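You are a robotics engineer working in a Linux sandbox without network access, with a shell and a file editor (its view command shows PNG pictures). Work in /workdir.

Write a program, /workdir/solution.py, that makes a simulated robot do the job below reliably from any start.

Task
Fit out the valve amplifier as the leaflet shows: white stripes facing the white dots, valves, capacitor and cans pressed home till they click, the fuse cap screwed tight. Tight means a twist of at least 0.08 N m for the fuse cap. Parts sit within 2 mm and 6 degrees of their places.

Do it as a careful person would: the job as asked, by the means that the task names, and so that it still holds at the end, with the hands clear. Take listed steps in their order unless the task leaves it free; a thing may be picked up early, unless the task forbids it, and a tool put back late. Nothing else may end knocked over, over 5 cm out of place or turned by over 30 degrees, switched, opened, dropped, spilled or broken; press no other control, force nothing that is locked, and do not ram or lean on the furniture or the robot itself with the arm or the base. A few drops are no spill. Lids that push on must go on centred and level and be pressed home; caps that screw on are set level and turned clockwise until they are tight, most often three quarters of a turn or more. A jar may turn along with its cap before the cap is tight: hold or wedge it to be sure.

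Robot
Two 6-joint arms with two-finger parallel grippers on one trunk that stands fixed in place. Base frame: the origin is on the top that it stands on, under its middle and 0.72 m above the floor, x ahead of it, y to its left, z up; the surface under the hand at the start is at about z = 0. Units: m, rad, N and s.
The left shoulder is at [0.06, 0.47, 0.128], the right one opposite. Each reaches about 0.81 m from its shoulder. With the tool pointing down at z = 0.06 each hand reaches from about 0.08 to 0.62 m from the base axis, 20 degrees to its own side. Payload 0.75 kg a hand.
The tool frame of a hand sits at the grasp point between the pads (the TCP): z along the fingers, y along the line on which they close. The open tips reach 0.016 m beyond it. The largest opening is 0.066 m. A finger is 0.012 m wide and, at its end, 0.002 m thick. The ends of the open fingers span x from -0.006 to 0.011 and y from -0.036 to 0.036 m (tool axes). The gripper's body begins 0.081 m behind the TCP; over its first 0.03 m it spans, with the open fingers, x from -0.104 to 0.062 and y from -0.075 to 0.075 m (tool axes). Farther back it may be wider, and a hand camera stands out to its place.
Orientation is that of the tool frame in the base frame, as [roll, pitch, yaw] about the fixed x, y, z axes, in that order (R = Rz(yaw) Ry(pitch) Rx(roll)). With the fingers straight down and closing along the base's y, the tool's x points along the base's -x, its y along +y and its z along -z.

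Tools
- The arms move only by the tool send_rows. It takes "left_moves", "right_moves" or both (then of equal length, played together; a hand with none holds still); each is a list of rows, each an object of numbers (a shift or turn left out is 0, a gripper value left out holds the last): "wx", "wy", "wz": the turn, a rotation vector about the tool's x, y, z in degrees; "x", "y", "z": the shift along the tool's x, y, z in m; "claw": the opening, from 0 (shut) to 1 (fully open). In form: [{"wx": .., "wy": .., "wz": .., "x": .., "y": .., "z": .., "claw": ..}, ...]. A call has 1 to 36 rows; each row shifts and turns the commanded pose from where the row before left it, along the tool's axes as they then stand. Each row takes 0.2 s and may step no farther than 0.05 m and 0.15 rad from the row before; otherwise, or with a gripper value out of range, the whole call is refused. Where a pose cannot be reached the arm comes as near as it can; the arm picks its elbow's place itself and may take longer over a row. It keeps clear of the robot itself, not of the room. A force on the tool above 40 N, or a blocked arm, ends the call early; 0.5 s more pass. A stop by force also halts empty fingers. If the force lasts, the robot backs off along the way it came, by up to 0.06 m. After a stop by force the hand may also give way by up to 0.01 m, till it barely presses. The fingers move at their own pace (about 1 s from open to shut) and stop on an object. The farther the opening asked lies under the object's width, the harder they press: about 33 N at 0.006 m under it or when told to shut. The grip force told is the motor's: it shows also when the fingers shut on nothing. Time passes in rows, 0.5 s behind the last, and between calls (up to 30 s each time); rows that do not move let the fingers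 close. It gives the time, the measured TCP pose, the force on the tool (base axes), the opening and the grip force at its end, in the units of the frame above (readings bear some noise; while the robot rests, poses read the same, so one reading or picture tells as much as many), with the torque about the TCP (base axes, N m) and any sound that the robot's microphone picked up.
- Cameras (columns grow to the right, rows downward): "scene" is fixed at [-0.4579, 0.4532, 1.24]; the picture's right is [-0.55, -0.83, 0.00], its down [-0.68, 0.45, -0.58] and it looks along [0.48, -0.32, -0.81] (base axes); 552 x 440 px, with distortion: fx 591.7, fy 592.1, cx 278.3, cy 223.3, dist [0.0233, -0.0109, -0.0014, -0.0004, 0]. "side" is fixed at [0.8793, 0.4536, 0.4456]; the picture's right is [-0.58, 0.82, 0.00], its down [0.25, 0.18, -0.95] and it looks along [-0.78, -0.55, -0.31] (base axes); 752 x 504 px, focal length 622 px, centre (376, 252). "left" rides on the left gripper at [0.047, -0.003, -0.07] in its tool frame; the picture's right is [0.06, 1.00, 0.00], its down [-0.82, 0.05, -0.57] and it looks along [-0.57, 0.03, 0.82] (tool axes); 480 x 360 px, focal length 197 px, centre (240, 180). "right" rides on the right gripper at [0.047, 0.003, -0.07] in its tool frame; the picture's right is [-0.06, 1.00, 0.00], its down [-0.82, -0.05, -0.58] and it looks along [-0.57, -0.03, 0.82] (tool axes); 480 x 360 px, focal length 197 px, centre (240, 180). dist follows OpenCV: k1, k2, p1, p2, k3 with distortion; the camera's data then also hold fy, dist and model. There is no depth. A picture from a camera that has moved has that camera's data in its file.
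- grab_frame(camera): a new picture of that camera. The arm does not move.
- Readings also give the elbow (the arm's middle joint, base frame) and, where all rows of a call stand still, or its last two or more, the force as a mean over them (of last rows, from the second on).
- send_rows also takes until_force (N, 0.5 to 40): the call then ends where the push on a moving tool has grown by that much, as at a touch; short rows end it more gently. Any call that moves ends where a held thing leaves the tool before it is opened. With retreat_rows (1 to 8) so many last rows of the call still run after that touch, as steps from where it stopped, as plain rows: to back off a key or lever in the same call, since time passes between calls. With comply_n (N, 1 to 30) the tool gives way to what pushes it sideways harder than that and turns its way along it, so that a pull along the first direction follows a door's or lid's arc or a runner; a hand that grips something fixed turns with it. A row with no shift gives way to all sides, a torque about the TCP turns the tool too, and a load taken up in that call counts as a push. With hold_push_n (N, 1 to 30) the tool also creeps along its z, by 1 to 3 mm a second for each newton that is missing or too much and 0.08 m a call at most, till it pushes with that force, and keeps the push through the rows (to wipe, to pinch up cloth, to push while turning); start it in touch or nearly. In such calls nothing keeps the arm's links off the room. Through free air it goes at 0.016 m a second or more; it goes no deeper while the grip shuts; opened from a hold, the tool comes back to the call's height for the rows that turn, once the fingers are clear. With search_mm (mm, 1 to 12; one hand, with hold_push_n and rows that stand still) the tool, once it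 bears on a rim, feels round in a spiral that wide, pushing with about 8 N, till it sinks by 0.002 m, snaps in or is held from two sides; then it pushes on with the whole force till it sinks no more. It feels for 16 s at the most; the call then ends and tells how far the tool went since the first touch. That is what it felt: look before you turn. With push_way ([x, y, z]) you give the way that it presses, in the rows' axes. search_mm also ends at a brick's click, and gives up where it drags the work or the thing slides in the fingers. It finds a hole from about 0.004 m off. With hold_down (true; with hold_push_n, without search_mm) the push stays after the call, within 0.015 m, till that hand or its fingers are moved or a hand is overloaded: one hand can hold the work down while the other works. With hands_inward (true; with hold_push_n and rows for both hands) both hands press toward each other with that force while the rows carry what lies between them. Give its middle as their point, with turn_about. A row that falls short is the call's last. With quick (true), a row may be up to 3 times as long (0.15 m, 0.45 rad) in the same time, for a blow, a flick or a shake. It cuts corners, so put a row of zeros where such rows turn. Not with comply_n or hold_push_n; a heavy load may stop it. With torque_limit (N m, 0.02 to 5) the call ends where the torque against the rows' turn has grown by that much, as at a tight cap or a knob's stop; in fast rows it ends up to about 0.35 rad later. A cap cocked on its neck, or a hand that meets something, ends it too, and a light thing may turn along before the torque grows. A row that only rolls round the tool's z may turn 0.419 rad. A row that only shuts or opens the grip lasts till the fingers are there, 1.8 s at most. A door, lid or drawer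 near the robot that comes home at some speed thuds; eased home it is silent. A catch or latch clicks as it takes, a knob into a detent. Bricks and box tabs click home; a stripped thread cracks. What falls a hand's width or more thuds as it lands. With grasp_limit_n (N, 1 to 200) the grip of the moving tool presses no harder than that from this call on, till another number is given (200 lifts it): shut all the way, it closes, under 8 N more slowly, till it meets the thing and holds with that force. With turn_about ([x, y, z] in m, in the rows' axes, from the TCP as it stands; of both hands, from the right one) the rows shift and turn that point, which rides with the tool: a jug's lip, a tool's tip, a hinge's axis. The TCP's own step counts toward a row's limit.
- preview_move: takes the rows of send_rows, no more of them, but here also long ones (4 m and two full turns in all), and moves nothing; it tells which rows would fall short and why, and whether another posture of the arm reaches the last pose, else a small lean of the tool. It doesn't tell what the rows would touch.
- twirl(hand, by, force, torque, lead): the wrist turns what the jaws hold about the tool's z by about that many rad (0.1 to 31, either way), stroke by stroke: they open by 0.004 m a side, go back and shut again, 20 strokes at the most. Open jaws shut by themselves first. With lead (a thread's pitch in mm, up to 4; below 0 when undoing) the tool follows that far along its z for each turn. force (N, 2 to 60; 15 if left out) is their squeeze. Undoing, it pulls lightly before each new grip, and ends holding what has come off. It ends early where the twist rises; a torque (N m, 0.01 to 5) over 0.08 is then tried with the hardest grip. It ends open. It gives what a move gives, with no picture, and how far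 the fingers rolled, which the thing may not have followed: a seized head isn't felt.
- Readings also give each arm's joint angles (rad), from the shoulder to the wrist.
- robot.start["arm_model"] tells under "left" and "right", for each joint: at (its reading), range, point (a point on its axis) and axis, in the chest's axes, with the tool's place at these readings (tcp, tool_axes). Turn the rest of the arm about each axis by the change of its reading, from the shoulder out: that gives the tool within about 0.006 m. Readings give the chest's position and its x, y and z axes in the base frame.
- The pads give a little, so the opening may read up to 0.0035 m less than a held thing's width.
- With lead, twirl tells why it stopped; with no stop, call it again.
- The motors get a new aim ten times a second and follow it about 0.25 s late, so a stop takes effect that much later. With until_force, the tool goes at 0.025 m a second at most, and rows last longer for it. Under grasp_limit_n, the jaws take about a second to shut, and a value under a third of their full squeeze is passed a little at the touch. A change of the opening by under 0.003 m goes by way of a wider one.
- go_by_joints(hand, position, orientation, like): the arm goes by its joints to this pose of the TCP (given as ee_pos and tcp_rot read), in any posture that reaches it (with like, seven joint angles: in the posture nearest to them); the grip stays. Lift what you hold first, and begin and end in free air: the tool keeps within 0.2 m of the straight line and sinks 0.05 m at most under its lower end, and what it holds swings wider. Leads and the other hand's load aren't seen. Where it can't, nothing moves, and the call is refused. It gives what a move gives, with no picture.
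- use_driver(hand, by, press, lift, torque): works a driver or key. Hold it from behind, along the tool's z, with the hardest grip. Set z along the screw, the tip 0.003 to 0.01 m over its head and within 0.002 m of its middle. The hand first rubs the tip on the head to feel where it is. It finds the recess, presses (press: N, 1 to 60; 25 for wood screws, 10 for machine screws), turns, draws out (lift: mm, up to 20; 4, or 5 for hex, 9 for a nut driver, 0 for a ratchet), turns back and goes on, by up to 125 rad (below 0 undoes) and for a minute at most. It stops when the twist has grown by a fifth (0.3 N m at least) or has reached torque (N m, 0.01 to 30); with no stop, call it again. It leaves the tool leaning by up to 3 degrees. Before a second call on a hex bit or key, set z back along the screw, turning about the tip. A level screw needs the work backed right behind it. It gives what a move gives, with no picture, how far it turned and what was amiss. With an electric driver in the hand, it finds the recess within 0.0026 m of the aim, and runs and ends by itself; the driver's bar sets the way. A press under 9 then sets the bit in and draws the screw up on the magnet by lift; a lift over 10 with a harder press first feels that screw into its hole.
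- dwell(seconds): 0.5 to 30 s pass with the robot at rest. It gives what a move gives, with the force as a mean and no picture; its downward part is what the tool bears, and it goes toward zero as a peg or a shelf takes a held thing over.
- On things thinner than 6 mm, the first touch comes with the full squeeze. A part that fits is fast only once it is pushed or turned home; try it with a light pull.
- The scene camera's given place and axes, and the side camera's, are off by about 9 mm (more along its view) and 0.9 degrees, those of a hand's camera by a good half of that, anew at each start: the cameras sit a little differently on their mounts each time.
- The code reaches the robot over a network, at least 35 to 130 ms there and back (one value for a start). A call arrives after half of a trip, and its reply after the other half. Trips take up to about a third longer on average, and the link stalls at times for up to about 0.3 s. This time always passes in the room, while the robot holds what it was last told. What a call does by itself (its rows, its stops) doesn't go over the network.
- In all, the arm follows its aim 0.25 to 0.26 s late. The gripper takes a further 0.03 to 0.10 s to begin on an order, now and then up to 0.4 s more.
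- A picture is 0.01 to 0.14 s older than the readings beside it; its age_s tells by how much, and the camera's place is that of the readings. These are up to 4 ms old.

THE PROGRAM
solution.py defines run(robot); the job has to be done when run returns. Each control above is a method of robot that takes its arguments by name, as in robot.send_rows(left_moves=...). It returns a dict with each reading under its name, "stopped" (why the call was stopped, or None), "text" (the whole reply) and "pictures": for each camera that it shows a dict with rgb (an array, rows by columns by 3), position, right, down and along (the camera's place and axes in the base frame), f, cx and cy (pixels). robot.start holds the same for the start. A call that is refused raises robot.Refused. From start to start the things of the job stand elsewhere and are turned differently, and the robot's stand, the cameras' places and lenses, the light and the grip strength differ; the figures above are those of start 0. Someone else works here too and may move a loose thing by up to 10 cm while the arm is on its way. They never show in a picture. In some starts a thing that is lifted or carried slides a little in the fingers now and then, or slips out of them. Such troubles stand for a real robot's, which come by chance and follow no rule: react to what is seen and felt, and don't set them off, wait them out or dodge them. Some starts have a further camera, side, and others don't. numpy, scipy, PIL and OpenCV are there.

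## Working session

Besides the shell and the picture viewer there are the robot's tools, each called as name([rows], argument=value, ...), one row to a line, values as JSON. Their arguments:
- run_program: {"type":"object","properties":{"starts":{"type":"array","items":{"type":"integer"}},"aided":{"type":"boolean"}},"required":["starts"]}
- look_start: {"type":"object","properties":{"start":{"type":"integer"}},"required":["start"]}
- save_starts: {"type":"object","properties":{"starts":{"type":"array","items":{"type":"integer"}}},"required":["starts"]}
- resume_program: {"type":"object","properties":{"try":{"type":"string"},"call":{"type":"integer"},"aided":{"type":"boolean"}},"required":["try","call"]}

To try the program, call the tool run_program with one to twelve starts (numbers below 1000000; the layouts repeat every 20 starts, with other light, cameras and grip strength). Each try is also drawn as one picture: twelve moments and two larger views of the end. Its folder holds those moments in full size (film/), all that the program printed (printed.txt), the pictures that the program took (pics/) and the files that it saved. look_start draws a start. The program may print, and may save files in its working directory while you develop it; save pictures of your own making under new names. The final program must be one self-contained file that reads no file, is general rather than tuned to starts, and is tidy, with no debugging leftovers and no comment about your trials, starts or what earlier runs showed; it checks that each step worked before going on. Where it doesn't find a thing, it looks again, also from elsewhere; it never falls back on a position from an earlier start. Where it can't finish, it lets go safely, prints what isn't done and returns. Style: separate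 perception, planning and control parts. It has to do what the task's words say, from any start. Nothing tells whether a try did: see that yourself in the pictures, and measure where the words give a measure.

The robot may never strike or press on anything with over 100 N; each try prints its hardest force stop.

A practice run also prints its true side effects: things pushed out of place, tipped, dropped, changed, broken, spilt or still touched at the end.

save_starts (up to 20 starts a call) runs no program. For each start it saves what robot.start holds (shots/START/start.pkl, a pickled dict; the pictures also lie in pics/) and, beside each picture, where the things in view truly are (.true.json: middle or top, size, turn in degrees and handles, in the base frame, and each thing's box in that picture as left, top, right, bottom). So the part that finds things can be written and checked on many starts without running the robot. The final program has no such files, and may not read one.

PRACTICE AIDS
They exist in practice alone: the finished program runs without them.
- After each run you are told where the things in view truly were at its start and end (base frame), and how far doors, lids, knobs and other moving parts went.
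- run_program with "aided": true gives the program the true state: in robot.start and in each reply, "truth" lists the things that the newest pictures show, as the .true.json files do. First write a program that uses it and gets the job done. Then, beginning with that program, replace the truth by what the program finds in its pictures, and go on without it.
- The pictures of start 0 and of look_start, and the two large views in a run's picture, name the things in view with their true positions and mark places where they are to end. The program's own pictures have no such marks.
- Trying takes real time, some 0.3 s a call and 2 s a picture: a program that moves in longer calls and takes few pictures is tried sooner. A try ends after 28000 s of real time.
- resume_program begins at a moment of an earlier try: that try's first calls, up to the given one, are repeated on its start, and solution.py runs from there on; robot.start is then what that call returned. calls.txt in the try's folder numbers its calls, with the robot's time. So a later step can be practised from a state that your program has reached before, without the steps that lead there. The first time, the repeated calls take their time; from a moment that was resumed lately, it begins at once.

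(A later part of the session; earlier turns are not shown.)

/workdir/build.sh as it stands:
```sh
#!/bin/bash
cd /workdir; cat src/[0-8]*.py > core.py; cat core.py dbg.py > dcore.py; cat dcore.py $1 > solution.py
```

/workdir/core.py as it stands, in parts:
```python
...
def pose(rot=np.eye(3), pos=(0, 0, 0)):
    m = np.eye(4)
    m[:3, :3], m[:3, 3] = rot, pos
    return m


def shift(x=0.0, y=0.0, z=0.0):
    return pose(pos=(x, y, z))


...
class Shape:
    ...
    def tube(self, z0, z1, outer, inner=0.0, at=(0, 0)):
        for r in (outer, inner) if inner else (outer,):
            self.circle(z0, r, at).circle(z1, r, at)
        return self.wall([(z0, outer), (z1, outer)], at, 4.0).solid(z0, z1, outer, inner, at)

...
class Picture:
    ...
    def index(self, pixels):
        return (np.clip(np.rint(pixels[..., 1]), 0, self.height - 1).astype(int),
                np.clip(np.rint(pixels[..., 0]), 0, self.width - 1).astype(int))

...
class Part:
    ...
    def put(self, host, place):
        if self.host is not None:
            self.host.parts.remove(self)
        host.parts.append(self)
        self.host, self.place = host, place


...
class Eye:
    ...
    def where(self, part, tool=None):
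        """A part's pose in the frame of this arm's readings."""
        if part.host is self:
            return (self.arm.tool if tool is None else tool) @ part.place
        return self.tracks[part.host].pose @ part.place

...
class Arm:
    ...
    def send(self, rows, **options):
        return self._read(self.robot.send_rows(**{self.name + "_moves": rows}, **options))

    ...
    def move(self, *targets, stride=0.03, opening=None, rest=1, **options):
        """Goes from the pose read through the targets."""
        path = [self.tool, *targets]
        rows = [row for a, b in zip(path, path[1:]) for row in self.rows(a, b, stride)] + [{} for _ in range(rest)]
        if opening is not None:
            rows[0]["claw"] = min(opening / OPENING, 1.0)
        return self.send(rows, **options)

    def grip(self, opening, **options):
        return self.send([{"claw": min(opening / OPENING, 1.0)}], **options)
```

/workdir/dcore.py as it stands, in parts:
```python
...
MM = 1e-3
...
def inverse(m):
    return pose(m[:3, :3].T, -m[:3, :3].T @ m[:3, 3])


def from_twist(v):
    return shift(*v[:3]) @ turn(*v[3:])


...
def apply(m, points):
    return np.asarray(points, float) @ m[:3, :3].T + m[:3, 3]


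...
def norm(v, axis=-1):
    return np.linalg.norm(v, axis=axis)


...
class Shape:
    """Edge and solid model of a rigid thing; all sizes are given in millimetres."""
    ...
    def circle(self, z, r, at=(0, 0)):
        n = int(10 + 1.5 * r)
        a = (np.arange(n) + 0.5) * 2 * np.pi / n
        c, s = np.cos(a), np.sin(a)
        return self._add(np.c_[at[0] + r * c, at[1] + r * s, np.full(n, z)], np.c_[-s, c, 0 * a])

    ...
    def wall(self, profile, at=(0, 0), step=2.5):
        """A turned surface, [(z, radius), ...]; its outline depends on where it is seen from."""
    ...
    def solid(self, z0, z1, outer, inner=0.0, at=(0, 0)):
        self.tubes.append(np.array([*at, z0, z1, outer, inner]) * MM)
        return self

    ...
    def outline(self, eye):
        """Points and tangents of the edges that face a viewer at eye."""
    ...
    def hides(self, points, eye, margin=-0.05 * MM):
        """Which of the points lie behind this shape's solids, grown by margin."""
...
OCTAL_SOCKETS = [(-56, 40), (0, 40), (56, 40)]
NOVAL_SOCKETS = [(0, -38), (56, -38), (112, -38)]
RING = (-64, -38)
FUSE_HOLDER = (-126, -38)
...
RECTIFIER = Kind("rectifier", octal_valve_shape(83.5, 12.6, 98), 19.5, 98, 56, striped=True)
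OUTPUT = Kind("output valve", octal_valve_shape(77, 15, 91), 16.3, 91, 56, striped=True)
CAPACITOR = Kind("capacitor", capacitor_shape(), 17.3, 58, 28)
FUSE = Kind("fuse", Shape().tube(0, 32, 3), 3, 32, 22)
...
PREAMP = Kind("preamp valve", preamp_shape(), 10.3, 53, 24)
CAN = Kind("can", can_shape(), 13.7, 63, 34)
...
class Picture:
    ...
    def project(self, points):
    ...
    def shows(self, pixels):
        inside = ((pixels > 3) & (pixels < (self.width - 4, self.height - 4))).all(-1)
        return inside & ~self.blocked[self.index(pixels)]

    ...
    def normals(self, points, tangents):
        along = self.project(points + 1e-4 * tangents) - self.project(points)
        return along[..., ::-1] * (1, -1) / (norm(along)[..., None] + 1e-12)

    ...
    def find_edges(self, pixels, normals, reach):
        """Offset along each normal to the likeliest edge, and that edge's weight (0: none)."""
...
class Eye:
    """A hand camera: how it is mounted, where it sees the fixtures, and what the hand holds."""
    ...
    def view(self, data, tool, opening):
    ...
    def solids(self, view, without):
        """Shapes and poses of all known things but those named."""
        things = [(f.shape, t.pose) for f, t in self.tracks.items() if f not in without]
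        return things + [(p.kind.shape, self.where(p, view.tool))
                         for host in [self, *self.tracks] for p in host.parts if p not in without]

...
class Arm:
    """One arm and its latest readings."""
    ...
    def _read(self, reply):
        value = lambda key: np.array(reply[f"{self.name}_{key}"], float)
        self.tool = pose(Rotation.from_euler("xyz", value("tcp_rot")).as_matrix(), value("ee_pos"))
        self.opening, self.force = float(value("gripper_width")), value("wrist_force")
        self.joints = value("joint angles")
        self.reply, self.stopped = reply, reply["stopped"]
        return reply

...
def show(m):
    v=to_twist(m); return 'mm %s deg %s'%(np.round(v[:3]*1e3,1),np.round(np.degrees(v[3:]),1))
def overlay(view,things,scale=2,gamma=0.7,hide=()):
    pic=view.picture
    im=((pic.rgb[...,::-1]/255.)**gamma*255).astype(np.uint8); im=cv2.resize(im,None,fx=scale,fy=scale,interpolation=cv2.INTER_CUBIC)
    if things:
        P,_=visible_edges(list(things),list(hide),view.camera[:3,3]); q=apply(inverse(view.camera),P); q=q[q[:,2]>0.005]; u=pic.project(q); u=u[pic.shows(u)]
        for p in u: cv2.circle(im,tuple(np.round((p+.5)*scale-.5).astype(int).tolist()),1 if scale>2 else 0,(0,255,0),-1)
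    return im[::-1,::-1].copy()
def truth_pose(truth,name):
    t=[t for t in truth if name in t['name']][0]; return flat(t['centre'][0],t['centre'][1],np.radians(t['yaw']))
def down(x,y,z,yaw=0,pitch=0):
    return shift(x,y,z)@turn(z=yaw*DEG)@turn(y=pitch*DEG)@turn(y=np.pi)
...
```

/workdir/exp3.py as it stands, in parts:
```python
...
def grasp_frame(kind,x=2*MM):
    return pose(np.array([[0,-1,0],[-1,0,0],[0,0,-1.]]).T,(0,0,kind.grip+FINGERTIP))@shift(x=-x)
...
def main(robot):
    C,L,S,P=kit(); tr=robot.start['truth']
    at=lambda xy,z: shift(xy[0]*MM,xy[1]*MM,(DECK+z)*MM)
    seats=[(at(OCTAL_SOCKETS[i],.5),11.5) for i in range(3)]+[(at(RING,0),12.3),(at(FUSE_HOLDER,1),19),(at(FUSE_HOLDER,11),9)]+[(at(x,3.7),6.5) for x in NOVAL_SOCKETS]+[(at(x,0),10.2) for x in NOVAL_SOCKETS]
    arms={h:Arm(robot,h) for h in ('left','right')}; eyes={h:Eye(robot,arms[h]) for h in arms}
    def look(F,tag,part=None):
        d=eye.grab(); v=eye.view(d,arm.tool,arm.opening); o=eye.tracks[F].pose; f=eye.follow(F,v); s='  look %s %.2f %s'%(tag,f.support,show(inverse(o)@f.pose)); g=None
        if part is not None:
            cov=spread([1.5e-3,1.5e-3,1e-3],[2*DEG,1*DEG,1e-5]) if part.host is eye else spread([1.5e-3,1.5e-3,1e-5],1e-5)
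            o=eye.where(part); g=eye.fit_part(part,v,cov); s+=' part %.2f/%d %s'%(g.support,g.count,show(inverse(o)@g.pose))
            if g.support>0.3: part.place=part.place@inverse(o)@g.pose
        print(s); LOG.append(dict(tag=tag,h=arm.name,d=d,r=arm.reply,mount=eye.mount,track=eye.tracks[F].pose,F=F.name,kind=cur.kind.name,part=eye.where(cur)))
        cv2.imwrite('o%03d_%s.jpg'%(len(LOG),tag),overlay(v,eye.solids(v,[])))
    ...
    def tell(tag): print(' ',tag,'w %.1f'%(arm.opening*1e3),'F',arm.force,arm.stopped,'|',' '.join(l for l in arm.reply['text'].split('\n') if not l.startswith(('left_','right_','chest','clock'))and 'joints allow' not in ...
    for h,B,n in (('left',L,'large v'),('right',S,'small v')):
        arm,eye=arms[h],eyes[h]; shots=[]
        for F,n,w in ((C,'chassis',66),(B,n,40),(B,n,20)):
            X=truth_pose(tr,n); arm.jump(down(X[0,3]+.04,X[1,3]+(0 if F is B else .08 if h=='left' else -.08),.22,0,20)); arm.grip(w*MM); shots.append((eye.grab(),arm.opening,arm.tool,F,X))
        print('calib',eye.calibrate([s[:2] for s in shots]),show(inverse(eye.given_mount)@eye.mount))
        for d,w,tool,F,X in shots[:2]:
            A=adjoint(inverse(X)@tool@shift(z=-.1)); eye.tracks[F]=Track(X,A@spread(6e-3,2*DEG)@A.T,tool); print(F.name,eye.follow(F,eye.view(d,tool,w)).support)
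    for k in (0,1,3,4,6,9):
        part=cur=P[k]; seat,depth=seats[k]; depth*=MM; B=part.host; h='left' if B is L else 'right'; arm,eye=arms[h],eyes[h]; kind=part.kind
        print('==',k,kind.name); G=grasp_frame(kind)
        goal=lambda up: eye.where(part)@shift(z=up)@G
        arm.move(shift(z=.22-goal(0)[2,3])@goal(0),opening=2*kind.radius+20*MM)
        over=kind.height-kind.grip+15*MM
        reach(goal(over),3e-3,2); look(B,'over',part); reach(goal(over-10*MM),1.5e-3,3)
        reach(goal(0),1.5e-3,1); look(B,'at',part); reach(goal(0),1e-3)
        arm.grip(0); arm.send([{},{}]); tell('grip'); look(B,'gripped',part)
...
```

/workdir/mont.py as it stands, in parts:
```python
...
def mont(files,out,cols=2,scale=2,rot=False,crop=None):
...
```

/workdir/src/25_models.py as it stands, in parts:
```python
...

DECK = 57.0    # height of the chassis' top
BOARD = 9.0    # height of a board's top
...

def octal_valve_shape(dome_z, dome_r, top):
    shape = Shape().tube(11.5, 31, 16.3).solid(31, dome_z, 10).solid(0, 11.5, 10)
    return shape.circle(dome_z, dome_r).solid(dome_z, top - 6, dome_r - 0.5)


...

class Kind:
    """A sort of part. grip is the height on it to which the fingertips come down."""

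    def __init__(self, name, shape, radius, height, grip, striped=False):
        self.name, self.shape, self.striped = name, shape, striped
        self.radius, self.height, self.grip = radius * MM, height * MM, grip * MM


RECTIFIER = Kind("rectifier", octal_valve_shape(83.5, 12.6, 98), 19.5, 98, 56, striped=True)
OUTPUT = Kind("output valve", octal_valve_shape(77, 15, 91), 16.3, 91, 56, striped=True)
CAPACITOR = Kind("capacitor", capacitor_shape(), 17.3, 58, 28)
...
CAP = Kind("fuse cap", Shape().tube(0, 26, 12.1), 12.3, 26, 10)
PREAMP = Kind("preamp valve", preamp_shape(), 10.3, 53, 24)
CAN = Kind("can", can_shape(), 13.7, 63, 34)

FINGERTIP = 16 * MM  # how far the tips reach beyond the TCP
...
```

View /workdir/v/a.png

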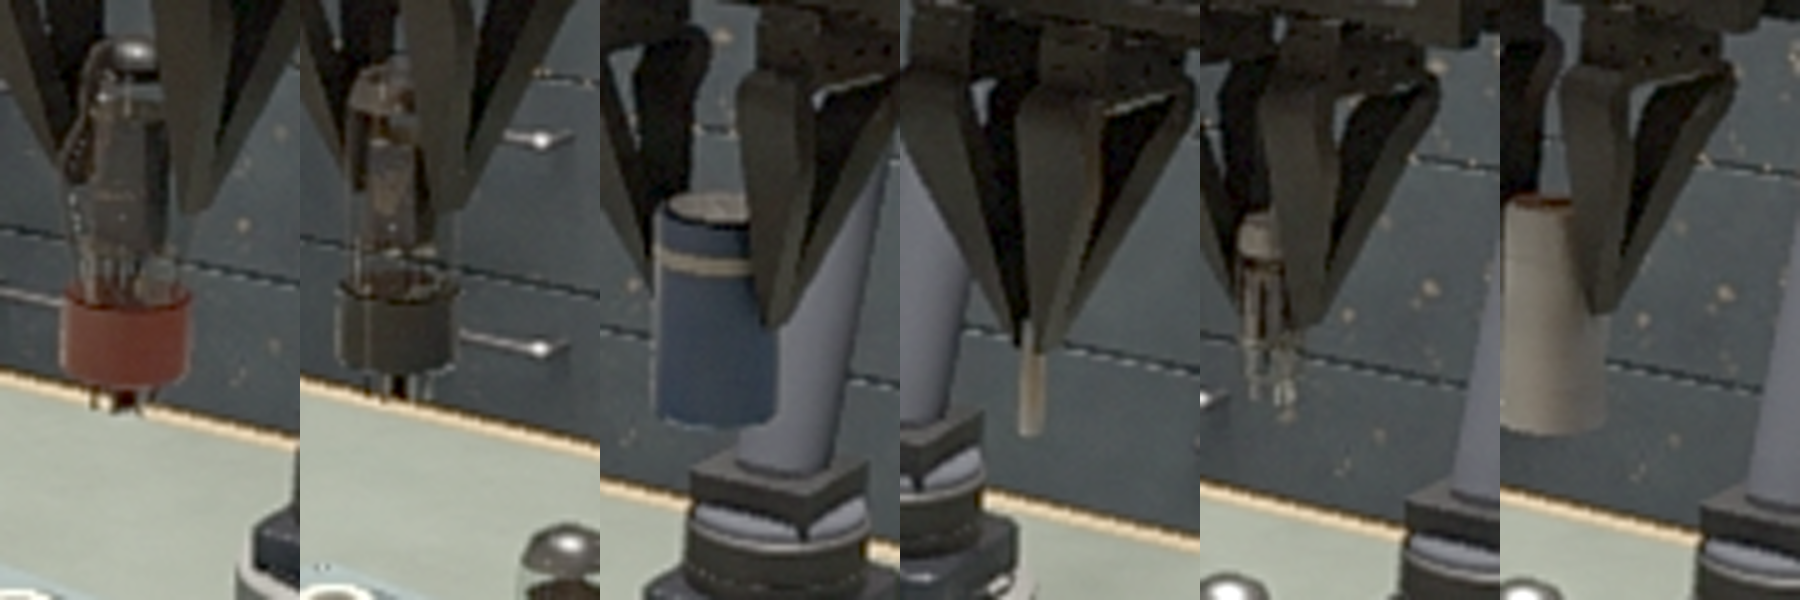

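View /workdir/v/b.png

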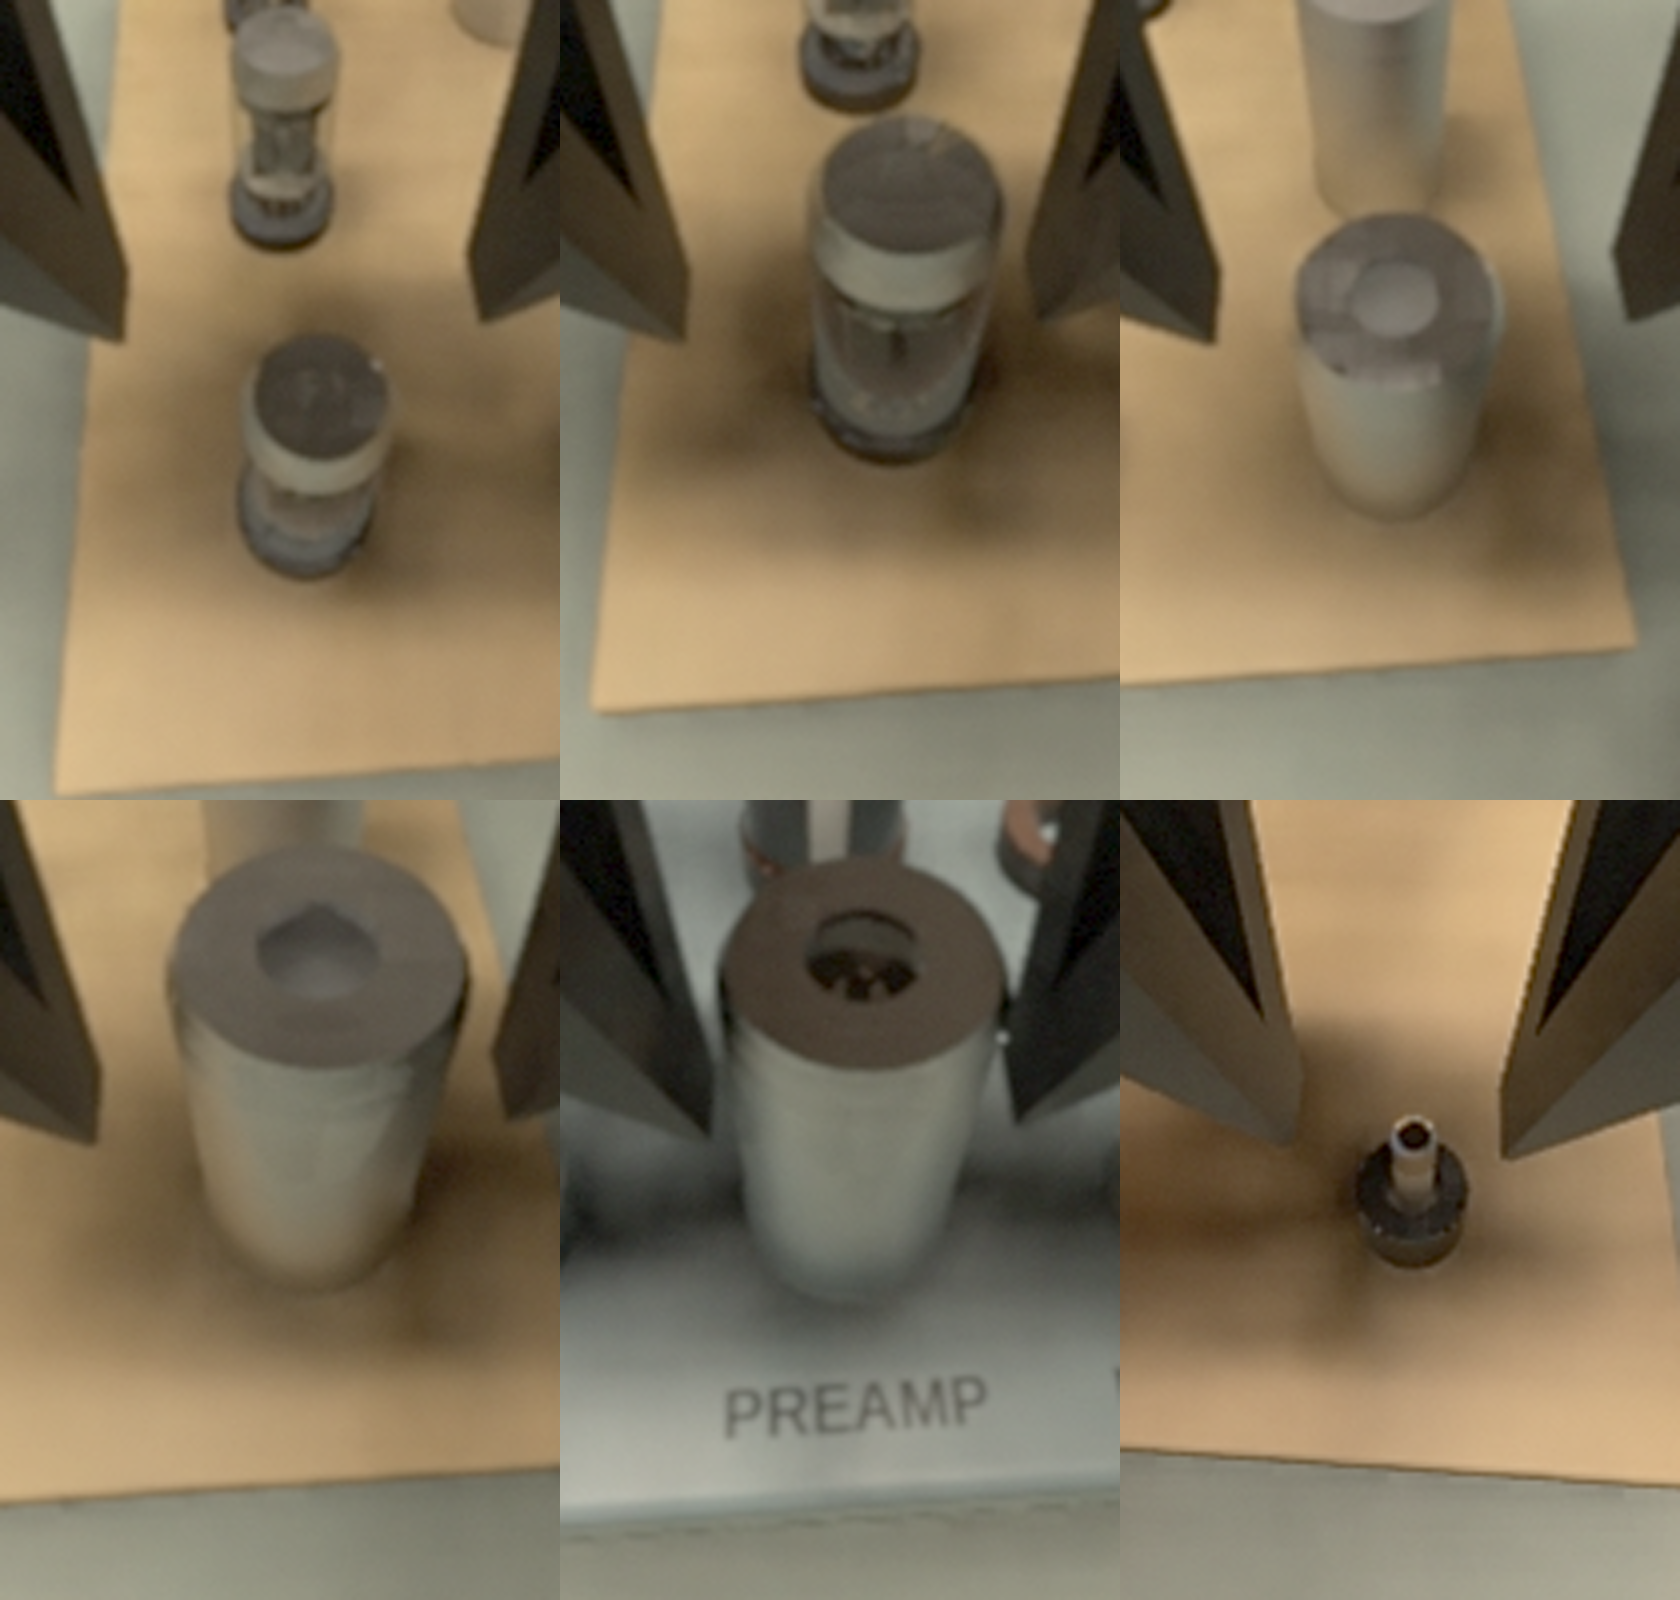

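```bash
cd /workdir; cat > s1.py <<'E'
from dcore import *
import sys, mont
def views_for(kind,runs,tags=('over','at','done')):
    out=[]
    for r in runs:
        s,LOG=pickle.load(open(f'runs/{r}/log.pkl','rb'))
        class R: start=s
        for l in LOG:
            if l['kind']==kind and l['tag'] in tags:
                arm=Arm(R,l['h']); eye=Eye(R,arm); eye.mount=l['mount']; arm._read(l['r']); out.append([eye.view(l['d'],arm.tool,arm.opening),l['part'].copy(),l['tag']])
    return out
def feature(f):
    return Shape().circle(f[1],f[2]) if f[0]=='c' else Shape().wall([(f[1],f[2]),(f[3],f[4])],step=1.5)
def shapefit(V,F,solids):
    F=[list(f) for f in F]
    for reach in (4,3,3,2,2,2,1.5,1.5):
        n=2*len(F); N=n+6*len(V); A=np.zeros((N,N)); b=np.zeros(N); sup=np.zeros((len(F),2))
        for k,(v,X,tag) in enumerate(V):
            W=inverse(v.camera)@X; eye=inverse(W)[:3,3]; pic=v.picture
            for i,f in enumerate(F):
                P,T=feature(f).outline(eye)
                if not len(P): continue
                q=apply(W,P); u=pic.project(q); ok=pic.shows(u)&~solids.hides(P,eye)
                if not ok.any(): continue
                P,T,q,u=P[ok],T[ok],q[ok],u[ok]; nr=pic.normals(q,T@W[:3,:3].T); off,w=pic.find_edges(u,nr,reach); sup[i]+=((w>0)*np.exp(-(off/.9)**2)).sum(),len(w); w=w/(1+(off/(.33*reach))**2)
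                rad=P*[1,1,0]; rad/=norm(rad)[:,None]; ez=np.tile([0,0,1.],(len(P),1))
                if f[0]=='c': mv=[ez,rad]
                else: t=((P[:,2]/MM-f[1])/(f[3]-f[1]))[:,None]; mv=[rad*(1-t),rad*t]
                mv+=[np.tile(e,(len(P),1)) for e in np.eye(3)]+[np.cross(e,P) for e in np.eye(3)]
                J=np.stack([((pic.project(q+1e-5*m@W[:3,:3].T)-u)*nr).sum(1)/1e-5 for m in mv],1); idx=np.r_[2*i,2*i+1,n+6*k+np.arange(6)]
                A[np.ix_(idx,idx)]+=J.T@(J*w[:,None]); b[idx]+=J.T@(w*off)
        pr=np.r_[np.full(n,1/1e-3**2),np.concatenate([1/np.array([.3e-3,.3e-3,1e-5,1e-5,1e-5,1e-5] if t in('over','at','done') else [.5e-3,.5e-3,.5e-3,.01,.01,1e-5])**2 for _,_,t in V])]
        x=np.linalg.solve(A+np.diag(pr),b)
        for i,f in enumerate(F):
            a,c=(1,2) if f[0]=='c' else (2,4); f[a]+=x[2*i]/MM; f[c]+=x[2*i+1]/MM
        for k,v in enumerate(V): v[1]=v[1]@from_twist(x[n+6*k:n+6*k+6])
    for f,s in zip(F,sup): print('  ',f[0],np.round(f[1:],2),'support %.2f/%d'%(s[0]/max(s[1],1),s[1]))
    sh=Shape(); sh.tubes=solids.tubes
    for f in F: sh.circle(f[1],f[2]) if f[0]=='c' else sh.wall([(f[1],f[2]),(f[3],f[4])])
    return sh
def crop(v,X,sh,h):
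    u=v.picture.project(apply(inverse(v.camera)@X,[0,0,h/2])); u=(np.array([480,360])-u)*4; im=overlay(v,[(sh,X)],4,.6); x,y=int(np.clip(u[0]-160,0,1600)),int(np.clip(u[1]-260,0,920)); return im[y:y+520,x:x+320]
if __name__=='__main__':
    R=['007_start0']; out=[]; T=('over','at','done','high','lifted')
    for K,F,so in (
      (CAN,[('c',63,13.7),('c',63,5.6),('c',0,15.5),('w',3,15.5,57,15.5)],Shape().solid(0,59,15).solid(0,62.5,13)),
      (PREAMP,[('c',50,9),('c',42,9.8),('w',42,10,48,10),('w',10,10.3,40,10.3)],Shape().solid(42.5,48.5,9.2)),
      (CAPACITOR,[('c',58,14),('c',57,17),('c',48.5,17.3),('c',44,17.3),('c',0,17.3),('w',2,17.3,55,17.3)],Shape().solid(0.5,56.5,16.7)),
      (FUSE,[('c',32,2.7),('c',0,3),('w',16,3,31,3)],Shape().solid(.5,31.5,2.4)),
      (OUTPUT,[('c',31,16.3),('c',11.5,16.3),('w',12,16.3,30,16.3),('c',77,14.5),('w',77,14.5,83,13),('w',83,13,87,10),('w',87,10,90,5),('w',35,15,72,15)],Shape().solid(12,30.5,15.7).solid(31,77,10).solid(77.5,80,13.5).solid(80,85,10)),
      (RECTIFIER,[('c',31,16.3),('c',11.5,16.3),('w',12,16.3,30,16.3),('c',83.5,12.6),('w',83.5,12.6,90,12),('w',90,12,94,9),('w',94,9,97,4.5)],Shape().solid(12,30.5,15.7).solid(31,77,10).solid(84,87,11.8).solid(87,92,9))):
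        print(K.name); V=views_for(K.name,R,T); sh=shapefit(V,F,so); out+=[crop(V[i][0],V[i][1],sh,K.height) for i in (1,3)]
    mont.mont(out,'v/a.png',6,1)
E
python3 s1.py
```

```text
can
   c [63.47 13.38] support 0.79/136
   c [63.43  5.83] support 0.68/90
   c [ 0.91 15.74] support 0.70/81
   w [ 3.   15.58 57.   14.13] support 0.80/150
preamp valve
   c [51.5   8.45] support 0.78/102
   c [44.05 10.2 ] support 0.76/52
   w [42.   10.27 48.    9.91] support 0.79/25
   w [10.   10.87 40.   10.31] support 0.59/128
capacitor
   c [58.65 13.88] support 0.89/140
   c [56.89 17.24] support 0.92/141
   c [48.74 17.46] support 0.82/66
   c [45.07 17.68] support 0.84/69
   c [ 3.66 17.63] support 0.78/86
   w [ 2.   17.51 55.   17.36] support 0.75/264
fuse
   c [32.51  2.73] support 0.70/47
   c [-0.69  3.07] support 0.57/48
   w [16.    2.94 31.    3.27] support 0.94/66
output valve
   c [30.53 16.47] support 0.89/114
   c [11.42 16.6 ] support 0.63/85
   w [12.   13.81 30.   16.38] support 0.90/40
   c [78.29 14.93] support 0.48/113
   w [77.   15.97 83.   13.71] support 0.96/30
   w [83.   13.92 87.   11.69] support 0.52/32
   w [87. 10. 90.  5.] support 0.00/0
   w [35.   15.76 72.   14.83] support 0.66/163
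rectifier
   c [30.39 16.56] support 0.75/122
   c [12.02 16.55] support 0.74/85
   w [12.   16.12 30.   16.67] support 0.82/130
   c [84.29 13.28] support 0.47/110
   w [83.5  13.14 90.   12.49] support 0.76/50
   w [90.   12.07 94.    8.54] support 0.71/24
   w [94.   9.  97.   4.5] support 0.00/0
```

View /workdir/v/a.png

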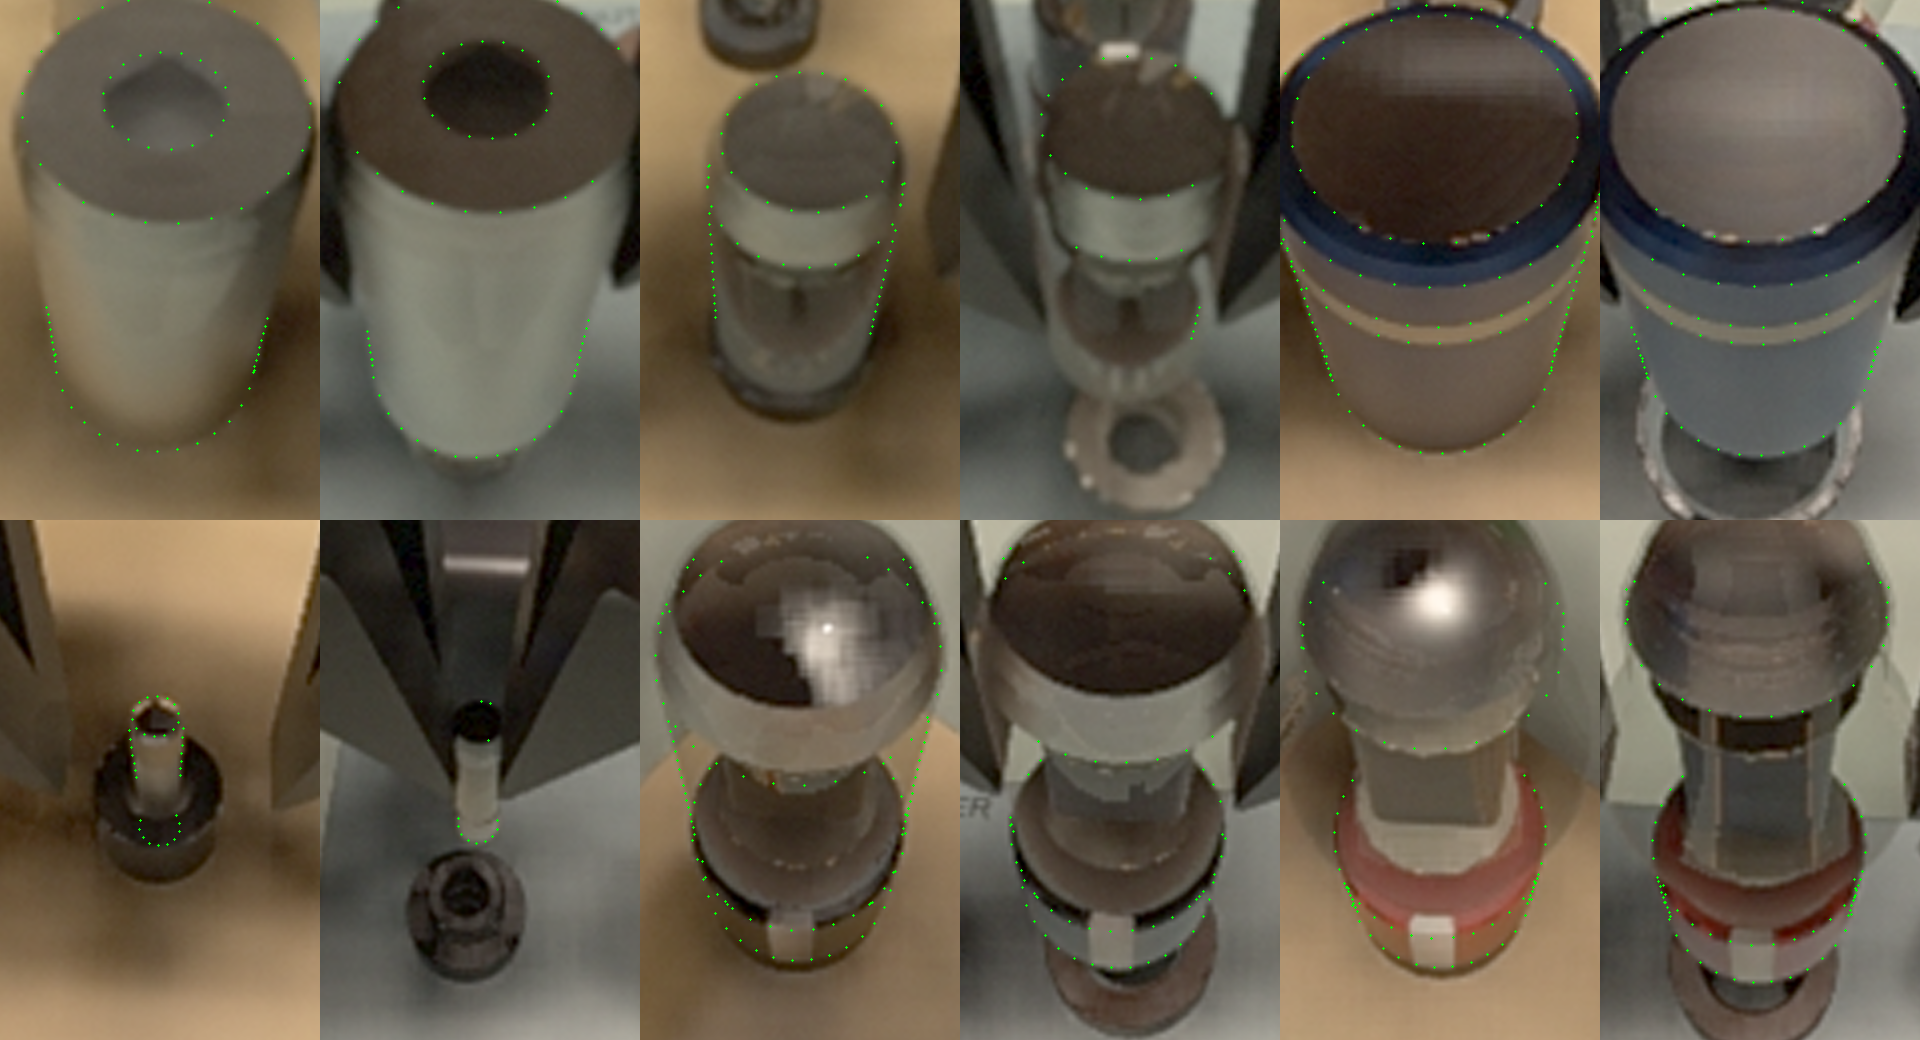

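```bash
cd /workdir; cat > r1.py <<'E'
from dcore import *
import json
sl,sr=np.array([.06,.47]),np.array([.06,-.47])
for n in range(20):
    tr=[]
    for c in ('scene','side','left','right'):
        try: tr+=json.load(open(f'shots/{n}/pics/000_{c}.true.json'))['things']
        except FileNotFoundError: pass
    C,L,S,F=[truth_pose(tr,k) for k in ('chassis','large v','small v','leaflet')]
    d=lambda X,at,s: norm(apply(X,[at[0]*MM,at[1]*MM,0])[:2]-s)
    far=[apply(inverse(F)@S,[u*MM,.066,0]) for u in (-34,34)]
    print(n,'L: oct',*['%.3f'%d(C,a,sl) for a in OCTAL_SOCKETS],'ring %.3f fuse %.3f'%(d(C,RING,sl),d(C,FUSE_HOLDER,sl)),'| R: oct',*['%.3f'%d(C,a,sr) for a in OCTAL_SOCKETS[1:]],'nov',*['%.3f'%d(C,a,sr) for a in NOVAL_SOCKETS],'| near L %.3f R %.3f'%(d(L,(-40,-68),sl),d(S,(34,-66),sr)),'leaf gap',*['(%.3f %.3f)'%(f[0],-f[1]-.0965) for f in far])
E
python3 r1.py
```

```text
0 L: oct 0.457 0.506 0.557 ring 0.416 fuse 0.359 | R: oct 0.492 0.438 nov 0.482 0.426 0.370 | near L 0.171 R 0.181 leaf gap (-0.126 0.070) (-0.058 0.071)
1 L: oct 0.434 0.489 0.544 ring 0.416 fuse 0.354 | R: oct 0.512 0.464 nov 0.480 0.428 0.377 | near L 0.189 R 0.209 leaf gap (-0.185 0.059) (-0.117 0.069)Traceback (most recent call last):
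  File "/workdir/r1.py", line 9, in <module>
    C,L,S,F=[truth_pose(tr,k) for k in ('chassis','large v','small v','leaflet')]
             ~~~~~~~~~~^^^^^^
  File "/workdir/dcore.py", line 626, in truth_pose
    t=[t for t in truth if name in t['name']][0]; return flat(t['centre'][0],t['centre'][1],np.radians(t['yaw']))
      ~~~~~~~~~~~~~~~~~~~~~~~~~~~~~~~~~~~~~~~^^^
IndexError: list index out of range
```

```bash
cd /workdir; sed -i 's/    C,L,S,F=\[truth_pose(tr,k) for/    C,L,S,F=[truth_pose(tr+[dict(name=k,centre=[np.nan]*3,yaw=0)],k) for/' r1.py; python3 r1.py
```

```text
0 L: oct 0.457 0.506 0.557 ring 0.416 fuse 0.359 | R: oct 0.492 0.438 nov 0.482 0.426 0.370 | near L 0.171 R 0.181 leaf gap (-0.126 0.070) (-0.058 0.071)
1 L: oct 0.434 0.489 0.544 ring 0.416 fuse 0.354 | R: oct 0.512 0.464 nov 0.480 0.428 0.377 | near L 0.189 R 0.209 leaf gap (-0.185 0.059) (-0.117 0.069)
2 L: oct 0.561 0.610 0.660 ring 0.519 fuse 0.462 | R: oct 0.433 0.383 nov 0.406 0.353 0.299 | near L nan R 0.153 leaf gap (-0.124 0.075) (-0.056 0.076)
3 L: oct 0.438 0.494 0.549 ring 0.424 fuse 0.362 | R: oct 0.494 0.445 nov 0.464 0.411 0.359 | near L 0.183 R 0.213 leaf gap (nan nan) (nan nan)
4 L: oct 0.529 0.575 0.622 ring 0.479 fuse 0.426 | R: oct 0.465 0.412 nov 0.448 0.393 0.337 | near L 0.267 R 0.225 leaf gap (-0.118 0.099) (-0.050 0.094)
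5 L: oct 0.553 0.604 0.656 ring 0.517 fuse 0.458 | R: oct 0.435 0.387 nov 0.404 0.352 0.300 | near L 0.283 R 0.152 leaf gap (-0.094 0.077) (-0.028 0.092)
6 L: oct 0.465 0.518 0.572 ring 0.437 fuse 0.376 | R: oct 0.533 0.488 nov 0.492 0.443 0.397 | near L 0.189 R 0.213 leaf gap (-0.230 0.057) (-0.163 0.059)
7 L: oct 0.438 0.493 0.548 ring 0.421 fuse 0.359 | R: oct 0.498 0.448 nov 0.468 0.415 0.363 | near L 0.202 R 0.216 leaf gap (-0.198 0.093) (-0.130 0.096)
8 L: oct 0.453 0.501 0.550 ring 0.408 fuse 0.352 | R: oct 0.501 0.446 nov 0.493 0.437 0.381 | near L 0.190 R 0.213 leaf gap (-0.220 0.057) (-0.152 0.058)
9 L: oct 0.486 0.540 0.595 ring 0.464 fuse 0.402 | R: oct 0.460 0.411 nov 0.431 0.378 0.325 | near L 0.240 R 0.183 leaf gap (-0.120 0.078) (-0.052 0.078)
10 L: oct 0.524 0.574 0.624 ring 0.483 fuse 0.426 | R: oct 0.460 0.409 nov 0.436 0.382 0.328 | near L 0.223 R 0.177 leaf gap (-0.095 0.082) (-0.027 0.080)
11 L: oct 0.473 0.525 0.577 ring 0.439 fuse 0.379 | R: oct 0.527 0.480 nov 0.491 0.440 0.391 | near L 0.192 R 0.207 leaf gap (-0.185 0.076) (-0.118 0.084)
12 L: oct 0.453 0.504 0.556 ring 0.417 fuse 0.358 | R: oct 0.524 0.473 nov 0.497 0.443 0.390 | near L 0.204 R 0.206 leaf gap (-0.184 0.097) (-0.116 0.106)
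13 L: oct 0.435 0.489 0.544 ring 0.412 fuse 0.351 | R: oct 0.510 0.460 nov 0.482 0.429 0.376 | near L 0.181 R 0.209 leaf gap (-0.220 0.062) (-0.153 0.074)
14 L: oct 0.474 0.525 0.578 ring 0.441 fuse 0.381 | R: oct 0.507 0.459 nov 0.476 0.424 0.372 | near L 0.188 R 0.216 leaf gap (-0.197 0.063) (-0.129 0.067)
15 L: oct 0.536 0.589 0.642 ring 0.505 fuse 0.445 | R: oct 0.440 0.392 nov 0.408 0.356 0.305 | near L 0.272 R 0.151 leaf gap (-0.065 0.098) (0.000 0.118)
16 L: oct 0.462 0.509 0.557 ring 0.414 fuse 0.360 | R: oct 0.512 0.458 nov 0.499 0.443 0.388 | near L 0.189 R 0.208 leaf gap (-0.120 0.066) (-0.053 0.079)
17 L: oct 0.427 0.483 0.538 ring 0.414 fuse 0.352 | R: oct 0.504 0.455 nov 0.473 0.420 0.369 | near L 0.200 R 0.217 leaf gap (-0.191 0.065) (-0.123 0.064)
18 L: oct 0.474 0.520 0.568 ring 0.425 fuse 0.372 | R: oct 0.519 0.466 nov 0.502 0.446 0.391 | near L 0.200 R 0.213 leaf gap (-0.138 0.102) (-0.070 0.095)
19 L: oct 0.472 0.516 0.562 ring 0.419 fuse 0.369 | R: oct 0.497 0.441 nov 0.493 0.437 0.381 | near L 0.197 R 0.213 leaf gap (-0.149 0.094) (-0.081 0.088)
```

```bash
cd /workdir; python3 - <<'E'
import re
s=open('src/25_models.py').read()
s=s.replace('DECK = 57.0 ','DECK = 56.0 ')
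a=s.index('def octal_valve_shape'); b=s.index('class Kind')
s=s[:a]+'''def valve_base_shape():
    return Shape().tube(11.7, 30.5, 16.5).solid(0, 11.7, 10)


def rectifier_shape():
    shape = valve_base_shape().solid(30.5, 84, 10).circle(84.3, 13.2)
    return shape.wall([(84.3, 13.2), (90, 12.3), (94, 8.5)]).solid(84.3, 88, 12.5).solid(88, 93, 9)


def output_shape():
    shape = valve_base_shape().solid(30.5, 78, 10).circle(78.3, 14.9)
    return shape.wall([(78.3, 15.3), (83, 13.8), (87, 11.5)]).solid(78.3, 82, 14).solid(82, 87, 11)


def capacitor_shape():
    shape = Shape().tube(2, 56.7, 17.4).solid(0, 2, 17)
    return shape.circle(58.5, 13.9).circle(45, 17.5).circle(48.7, 17.5)


def preamp_shape():
    shape = Shape().circle(51.3, 8.5).circle(44, 10.1).solid(44, 48.5, 9.9).solid(48.5, 51, 8.3)
    return shape.wall([(10, 10.6), (44, 10.3), (48, 10)], step=4).solid(0, 44, 7)


def can_shape():
    shape = Shape().circle(63.4, 13.4).circle(63.4, 5.8).circle(0.5, 15.6)
    return shape.wall([(1, 15.5), (50, 15)], step=4).solid(0.5, 50, 14.9).solid(50, 63.3, 13.3)


'''+s[b:]
s=s.replace('octal_valve_shape(83.5, 12.6, 98)','rectifier_shape()').replace('octal_valve_shape(77, 15, 91)','output_shape()').replace('can_shape(), 13.7','can_shape(), 15.5')
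open('src/25_models.py','w').write(s)
s=open('exp3.py').read()
a=s.index('    for k in (0,1,3,4,6,9)')
s=s[:a]+'''    def pick(part,h):
        nonlocal arm,eye,cur
        cur=part; B=part.host; arm,eye=arms[h],eyes[h]; kind=part.kind
        print('==',h,kind.name); G=grasp_frame(kind,0 if kind is CAP else 2*MM)
        goal=lambda up: eye.where(part)@shift(z=up)@G
        arm.move(shift(z=.22-goal(0)[2,3])@goal(0),opening=2*kind.radius+18*MM)
        over=kind.height-kind.grip+15*MM
        reach(goal(over),3e-3,2); look(B,'over',part); reach(goal(over-10*MM),1.5e-3,3)
        reach(goal(0),1.5e-3,1); look(B,'at',part); reach(goal(0),1e-3,3)
        arm.grip(0); arm.send([{},{}]); tell('grip')
        part.put(eye,inverse(arm.tool)@eye.where(part)); print('  in hand',show(G@part.place))
        arm.move(arm.tool@shift(z=-.03),stride=.01); tell('lift'); look(B,'lifted',part)
    def place(part,seat,depth,off,mode):
        kind=part.kind; depth*=MM
        foot=lambda up: eye.tracks[C].pose@seat@shift(off[0]*MM,off[1]*MM,depth+up)@inverse(part.place)
        high=lambda X: shift(z=(.165 if kind in (PREAMP,CAN,FUSE,CAP) else .13)+kind.grip+FINGERTIP-X[2,3])@X
        arm.move(high(arm.tool),high(foot(0)));  tell('carry')
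        reach(foot(.03),3e-3,1); look(C,'high',part)
        reach(foot(.008),1.5e-3,3); look(C,'low',part)
        reach(foot(.003),1e-3,3)
        rel=lambda: show(inverse(eye.tracks[C].pose@seat)@eye.where(part))
        print('  foot',rel())
        for o in mode:
            t=arm.reply['clock']
            if 'by' in o: arm._read(robot.twirl(hand=arm.name,**o))
            else: arm.send([{}]*8,**o)
            tell(str(o)+' %.1fs'%(arm.reply['clock']-t)); print('  foot',rel(),arm.reply[arm.name+'_torque'])
            look(C,'push',part if 'by' not in o else None); print('  foot',rel())
        arm.grip(2*kind.radius+8*MM); tell('open'); part.put(C,seat)
        arm.move(arm.tool@shift(z=-(kind.height-kind.grip+15*MM)),stride=.015); tell('up'); look(C,'done',part)
        print('  truth',[(t['centre'],t['yaw'],t['tilt'],t['foot_top_z']) for t in arm.reply.get('truth',[]) if kind.name in t['name'] and t['centre'][2]>.06])
        X=eye.tracks[L if arm.name=='left' else S].pose; arm.move(shift(z=.22-arm.tool[2,3])@arm.tool,down(X[0,3],X[1,3],.22))
    cur=None; H=lambda n,s=0: dict(hold_push_n=n,search_mm=s) if s else dict(hold_push_n=n)
    pick(P[0],'left'); place(P[0],*seats[0],(0,2.5),[H(12,4)])
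    pick(P[1],'left'); place(P[1],at((-28,-10),0),0,(0,0),[H(2)])
    pick(P[1],'right'); place(P[1],*seats[2],(2.5,0),[H(12,4)])
    pick(P[3],'left'); place(P[3],*seats[3],(0,-3),[H(18,4)])
    pick(P[4],'left'); place(P[4],*seats[4],(2,2),[H(6,4)])
    pick(P[5],'left'); place(P[5],*seats[5],(0,0),[H(4),dict(by=10,force=15,torque=0.12,lead=1.5)])
    pick(P[6],'right'); place(P[6],*seats[6],(-2.5,0),[H(12,4)])
    pick(P[7],'right'); place(P[7],*seats[7],(0,2.5),[H(12,4)])
    pick(P[9],'right'); place(P[9],*seats[9],(0,0),[H(6,4),H(10),H(14),H(18)])
    pick(P[10],'right'); place(P[10],*seats[10],(0,-2.5),[H(14,4)])
'''
s=s.replace("(at(x,3.7),6.5)","(at(x,3.2),7)").replace("(at(FUSE_HOLDER,1),19)","(at(FUSE_HOLDER,0),20)")
open('exp4.py','w').write(s)
E
./build.sh exp4.py
```

```text
(no output)
```

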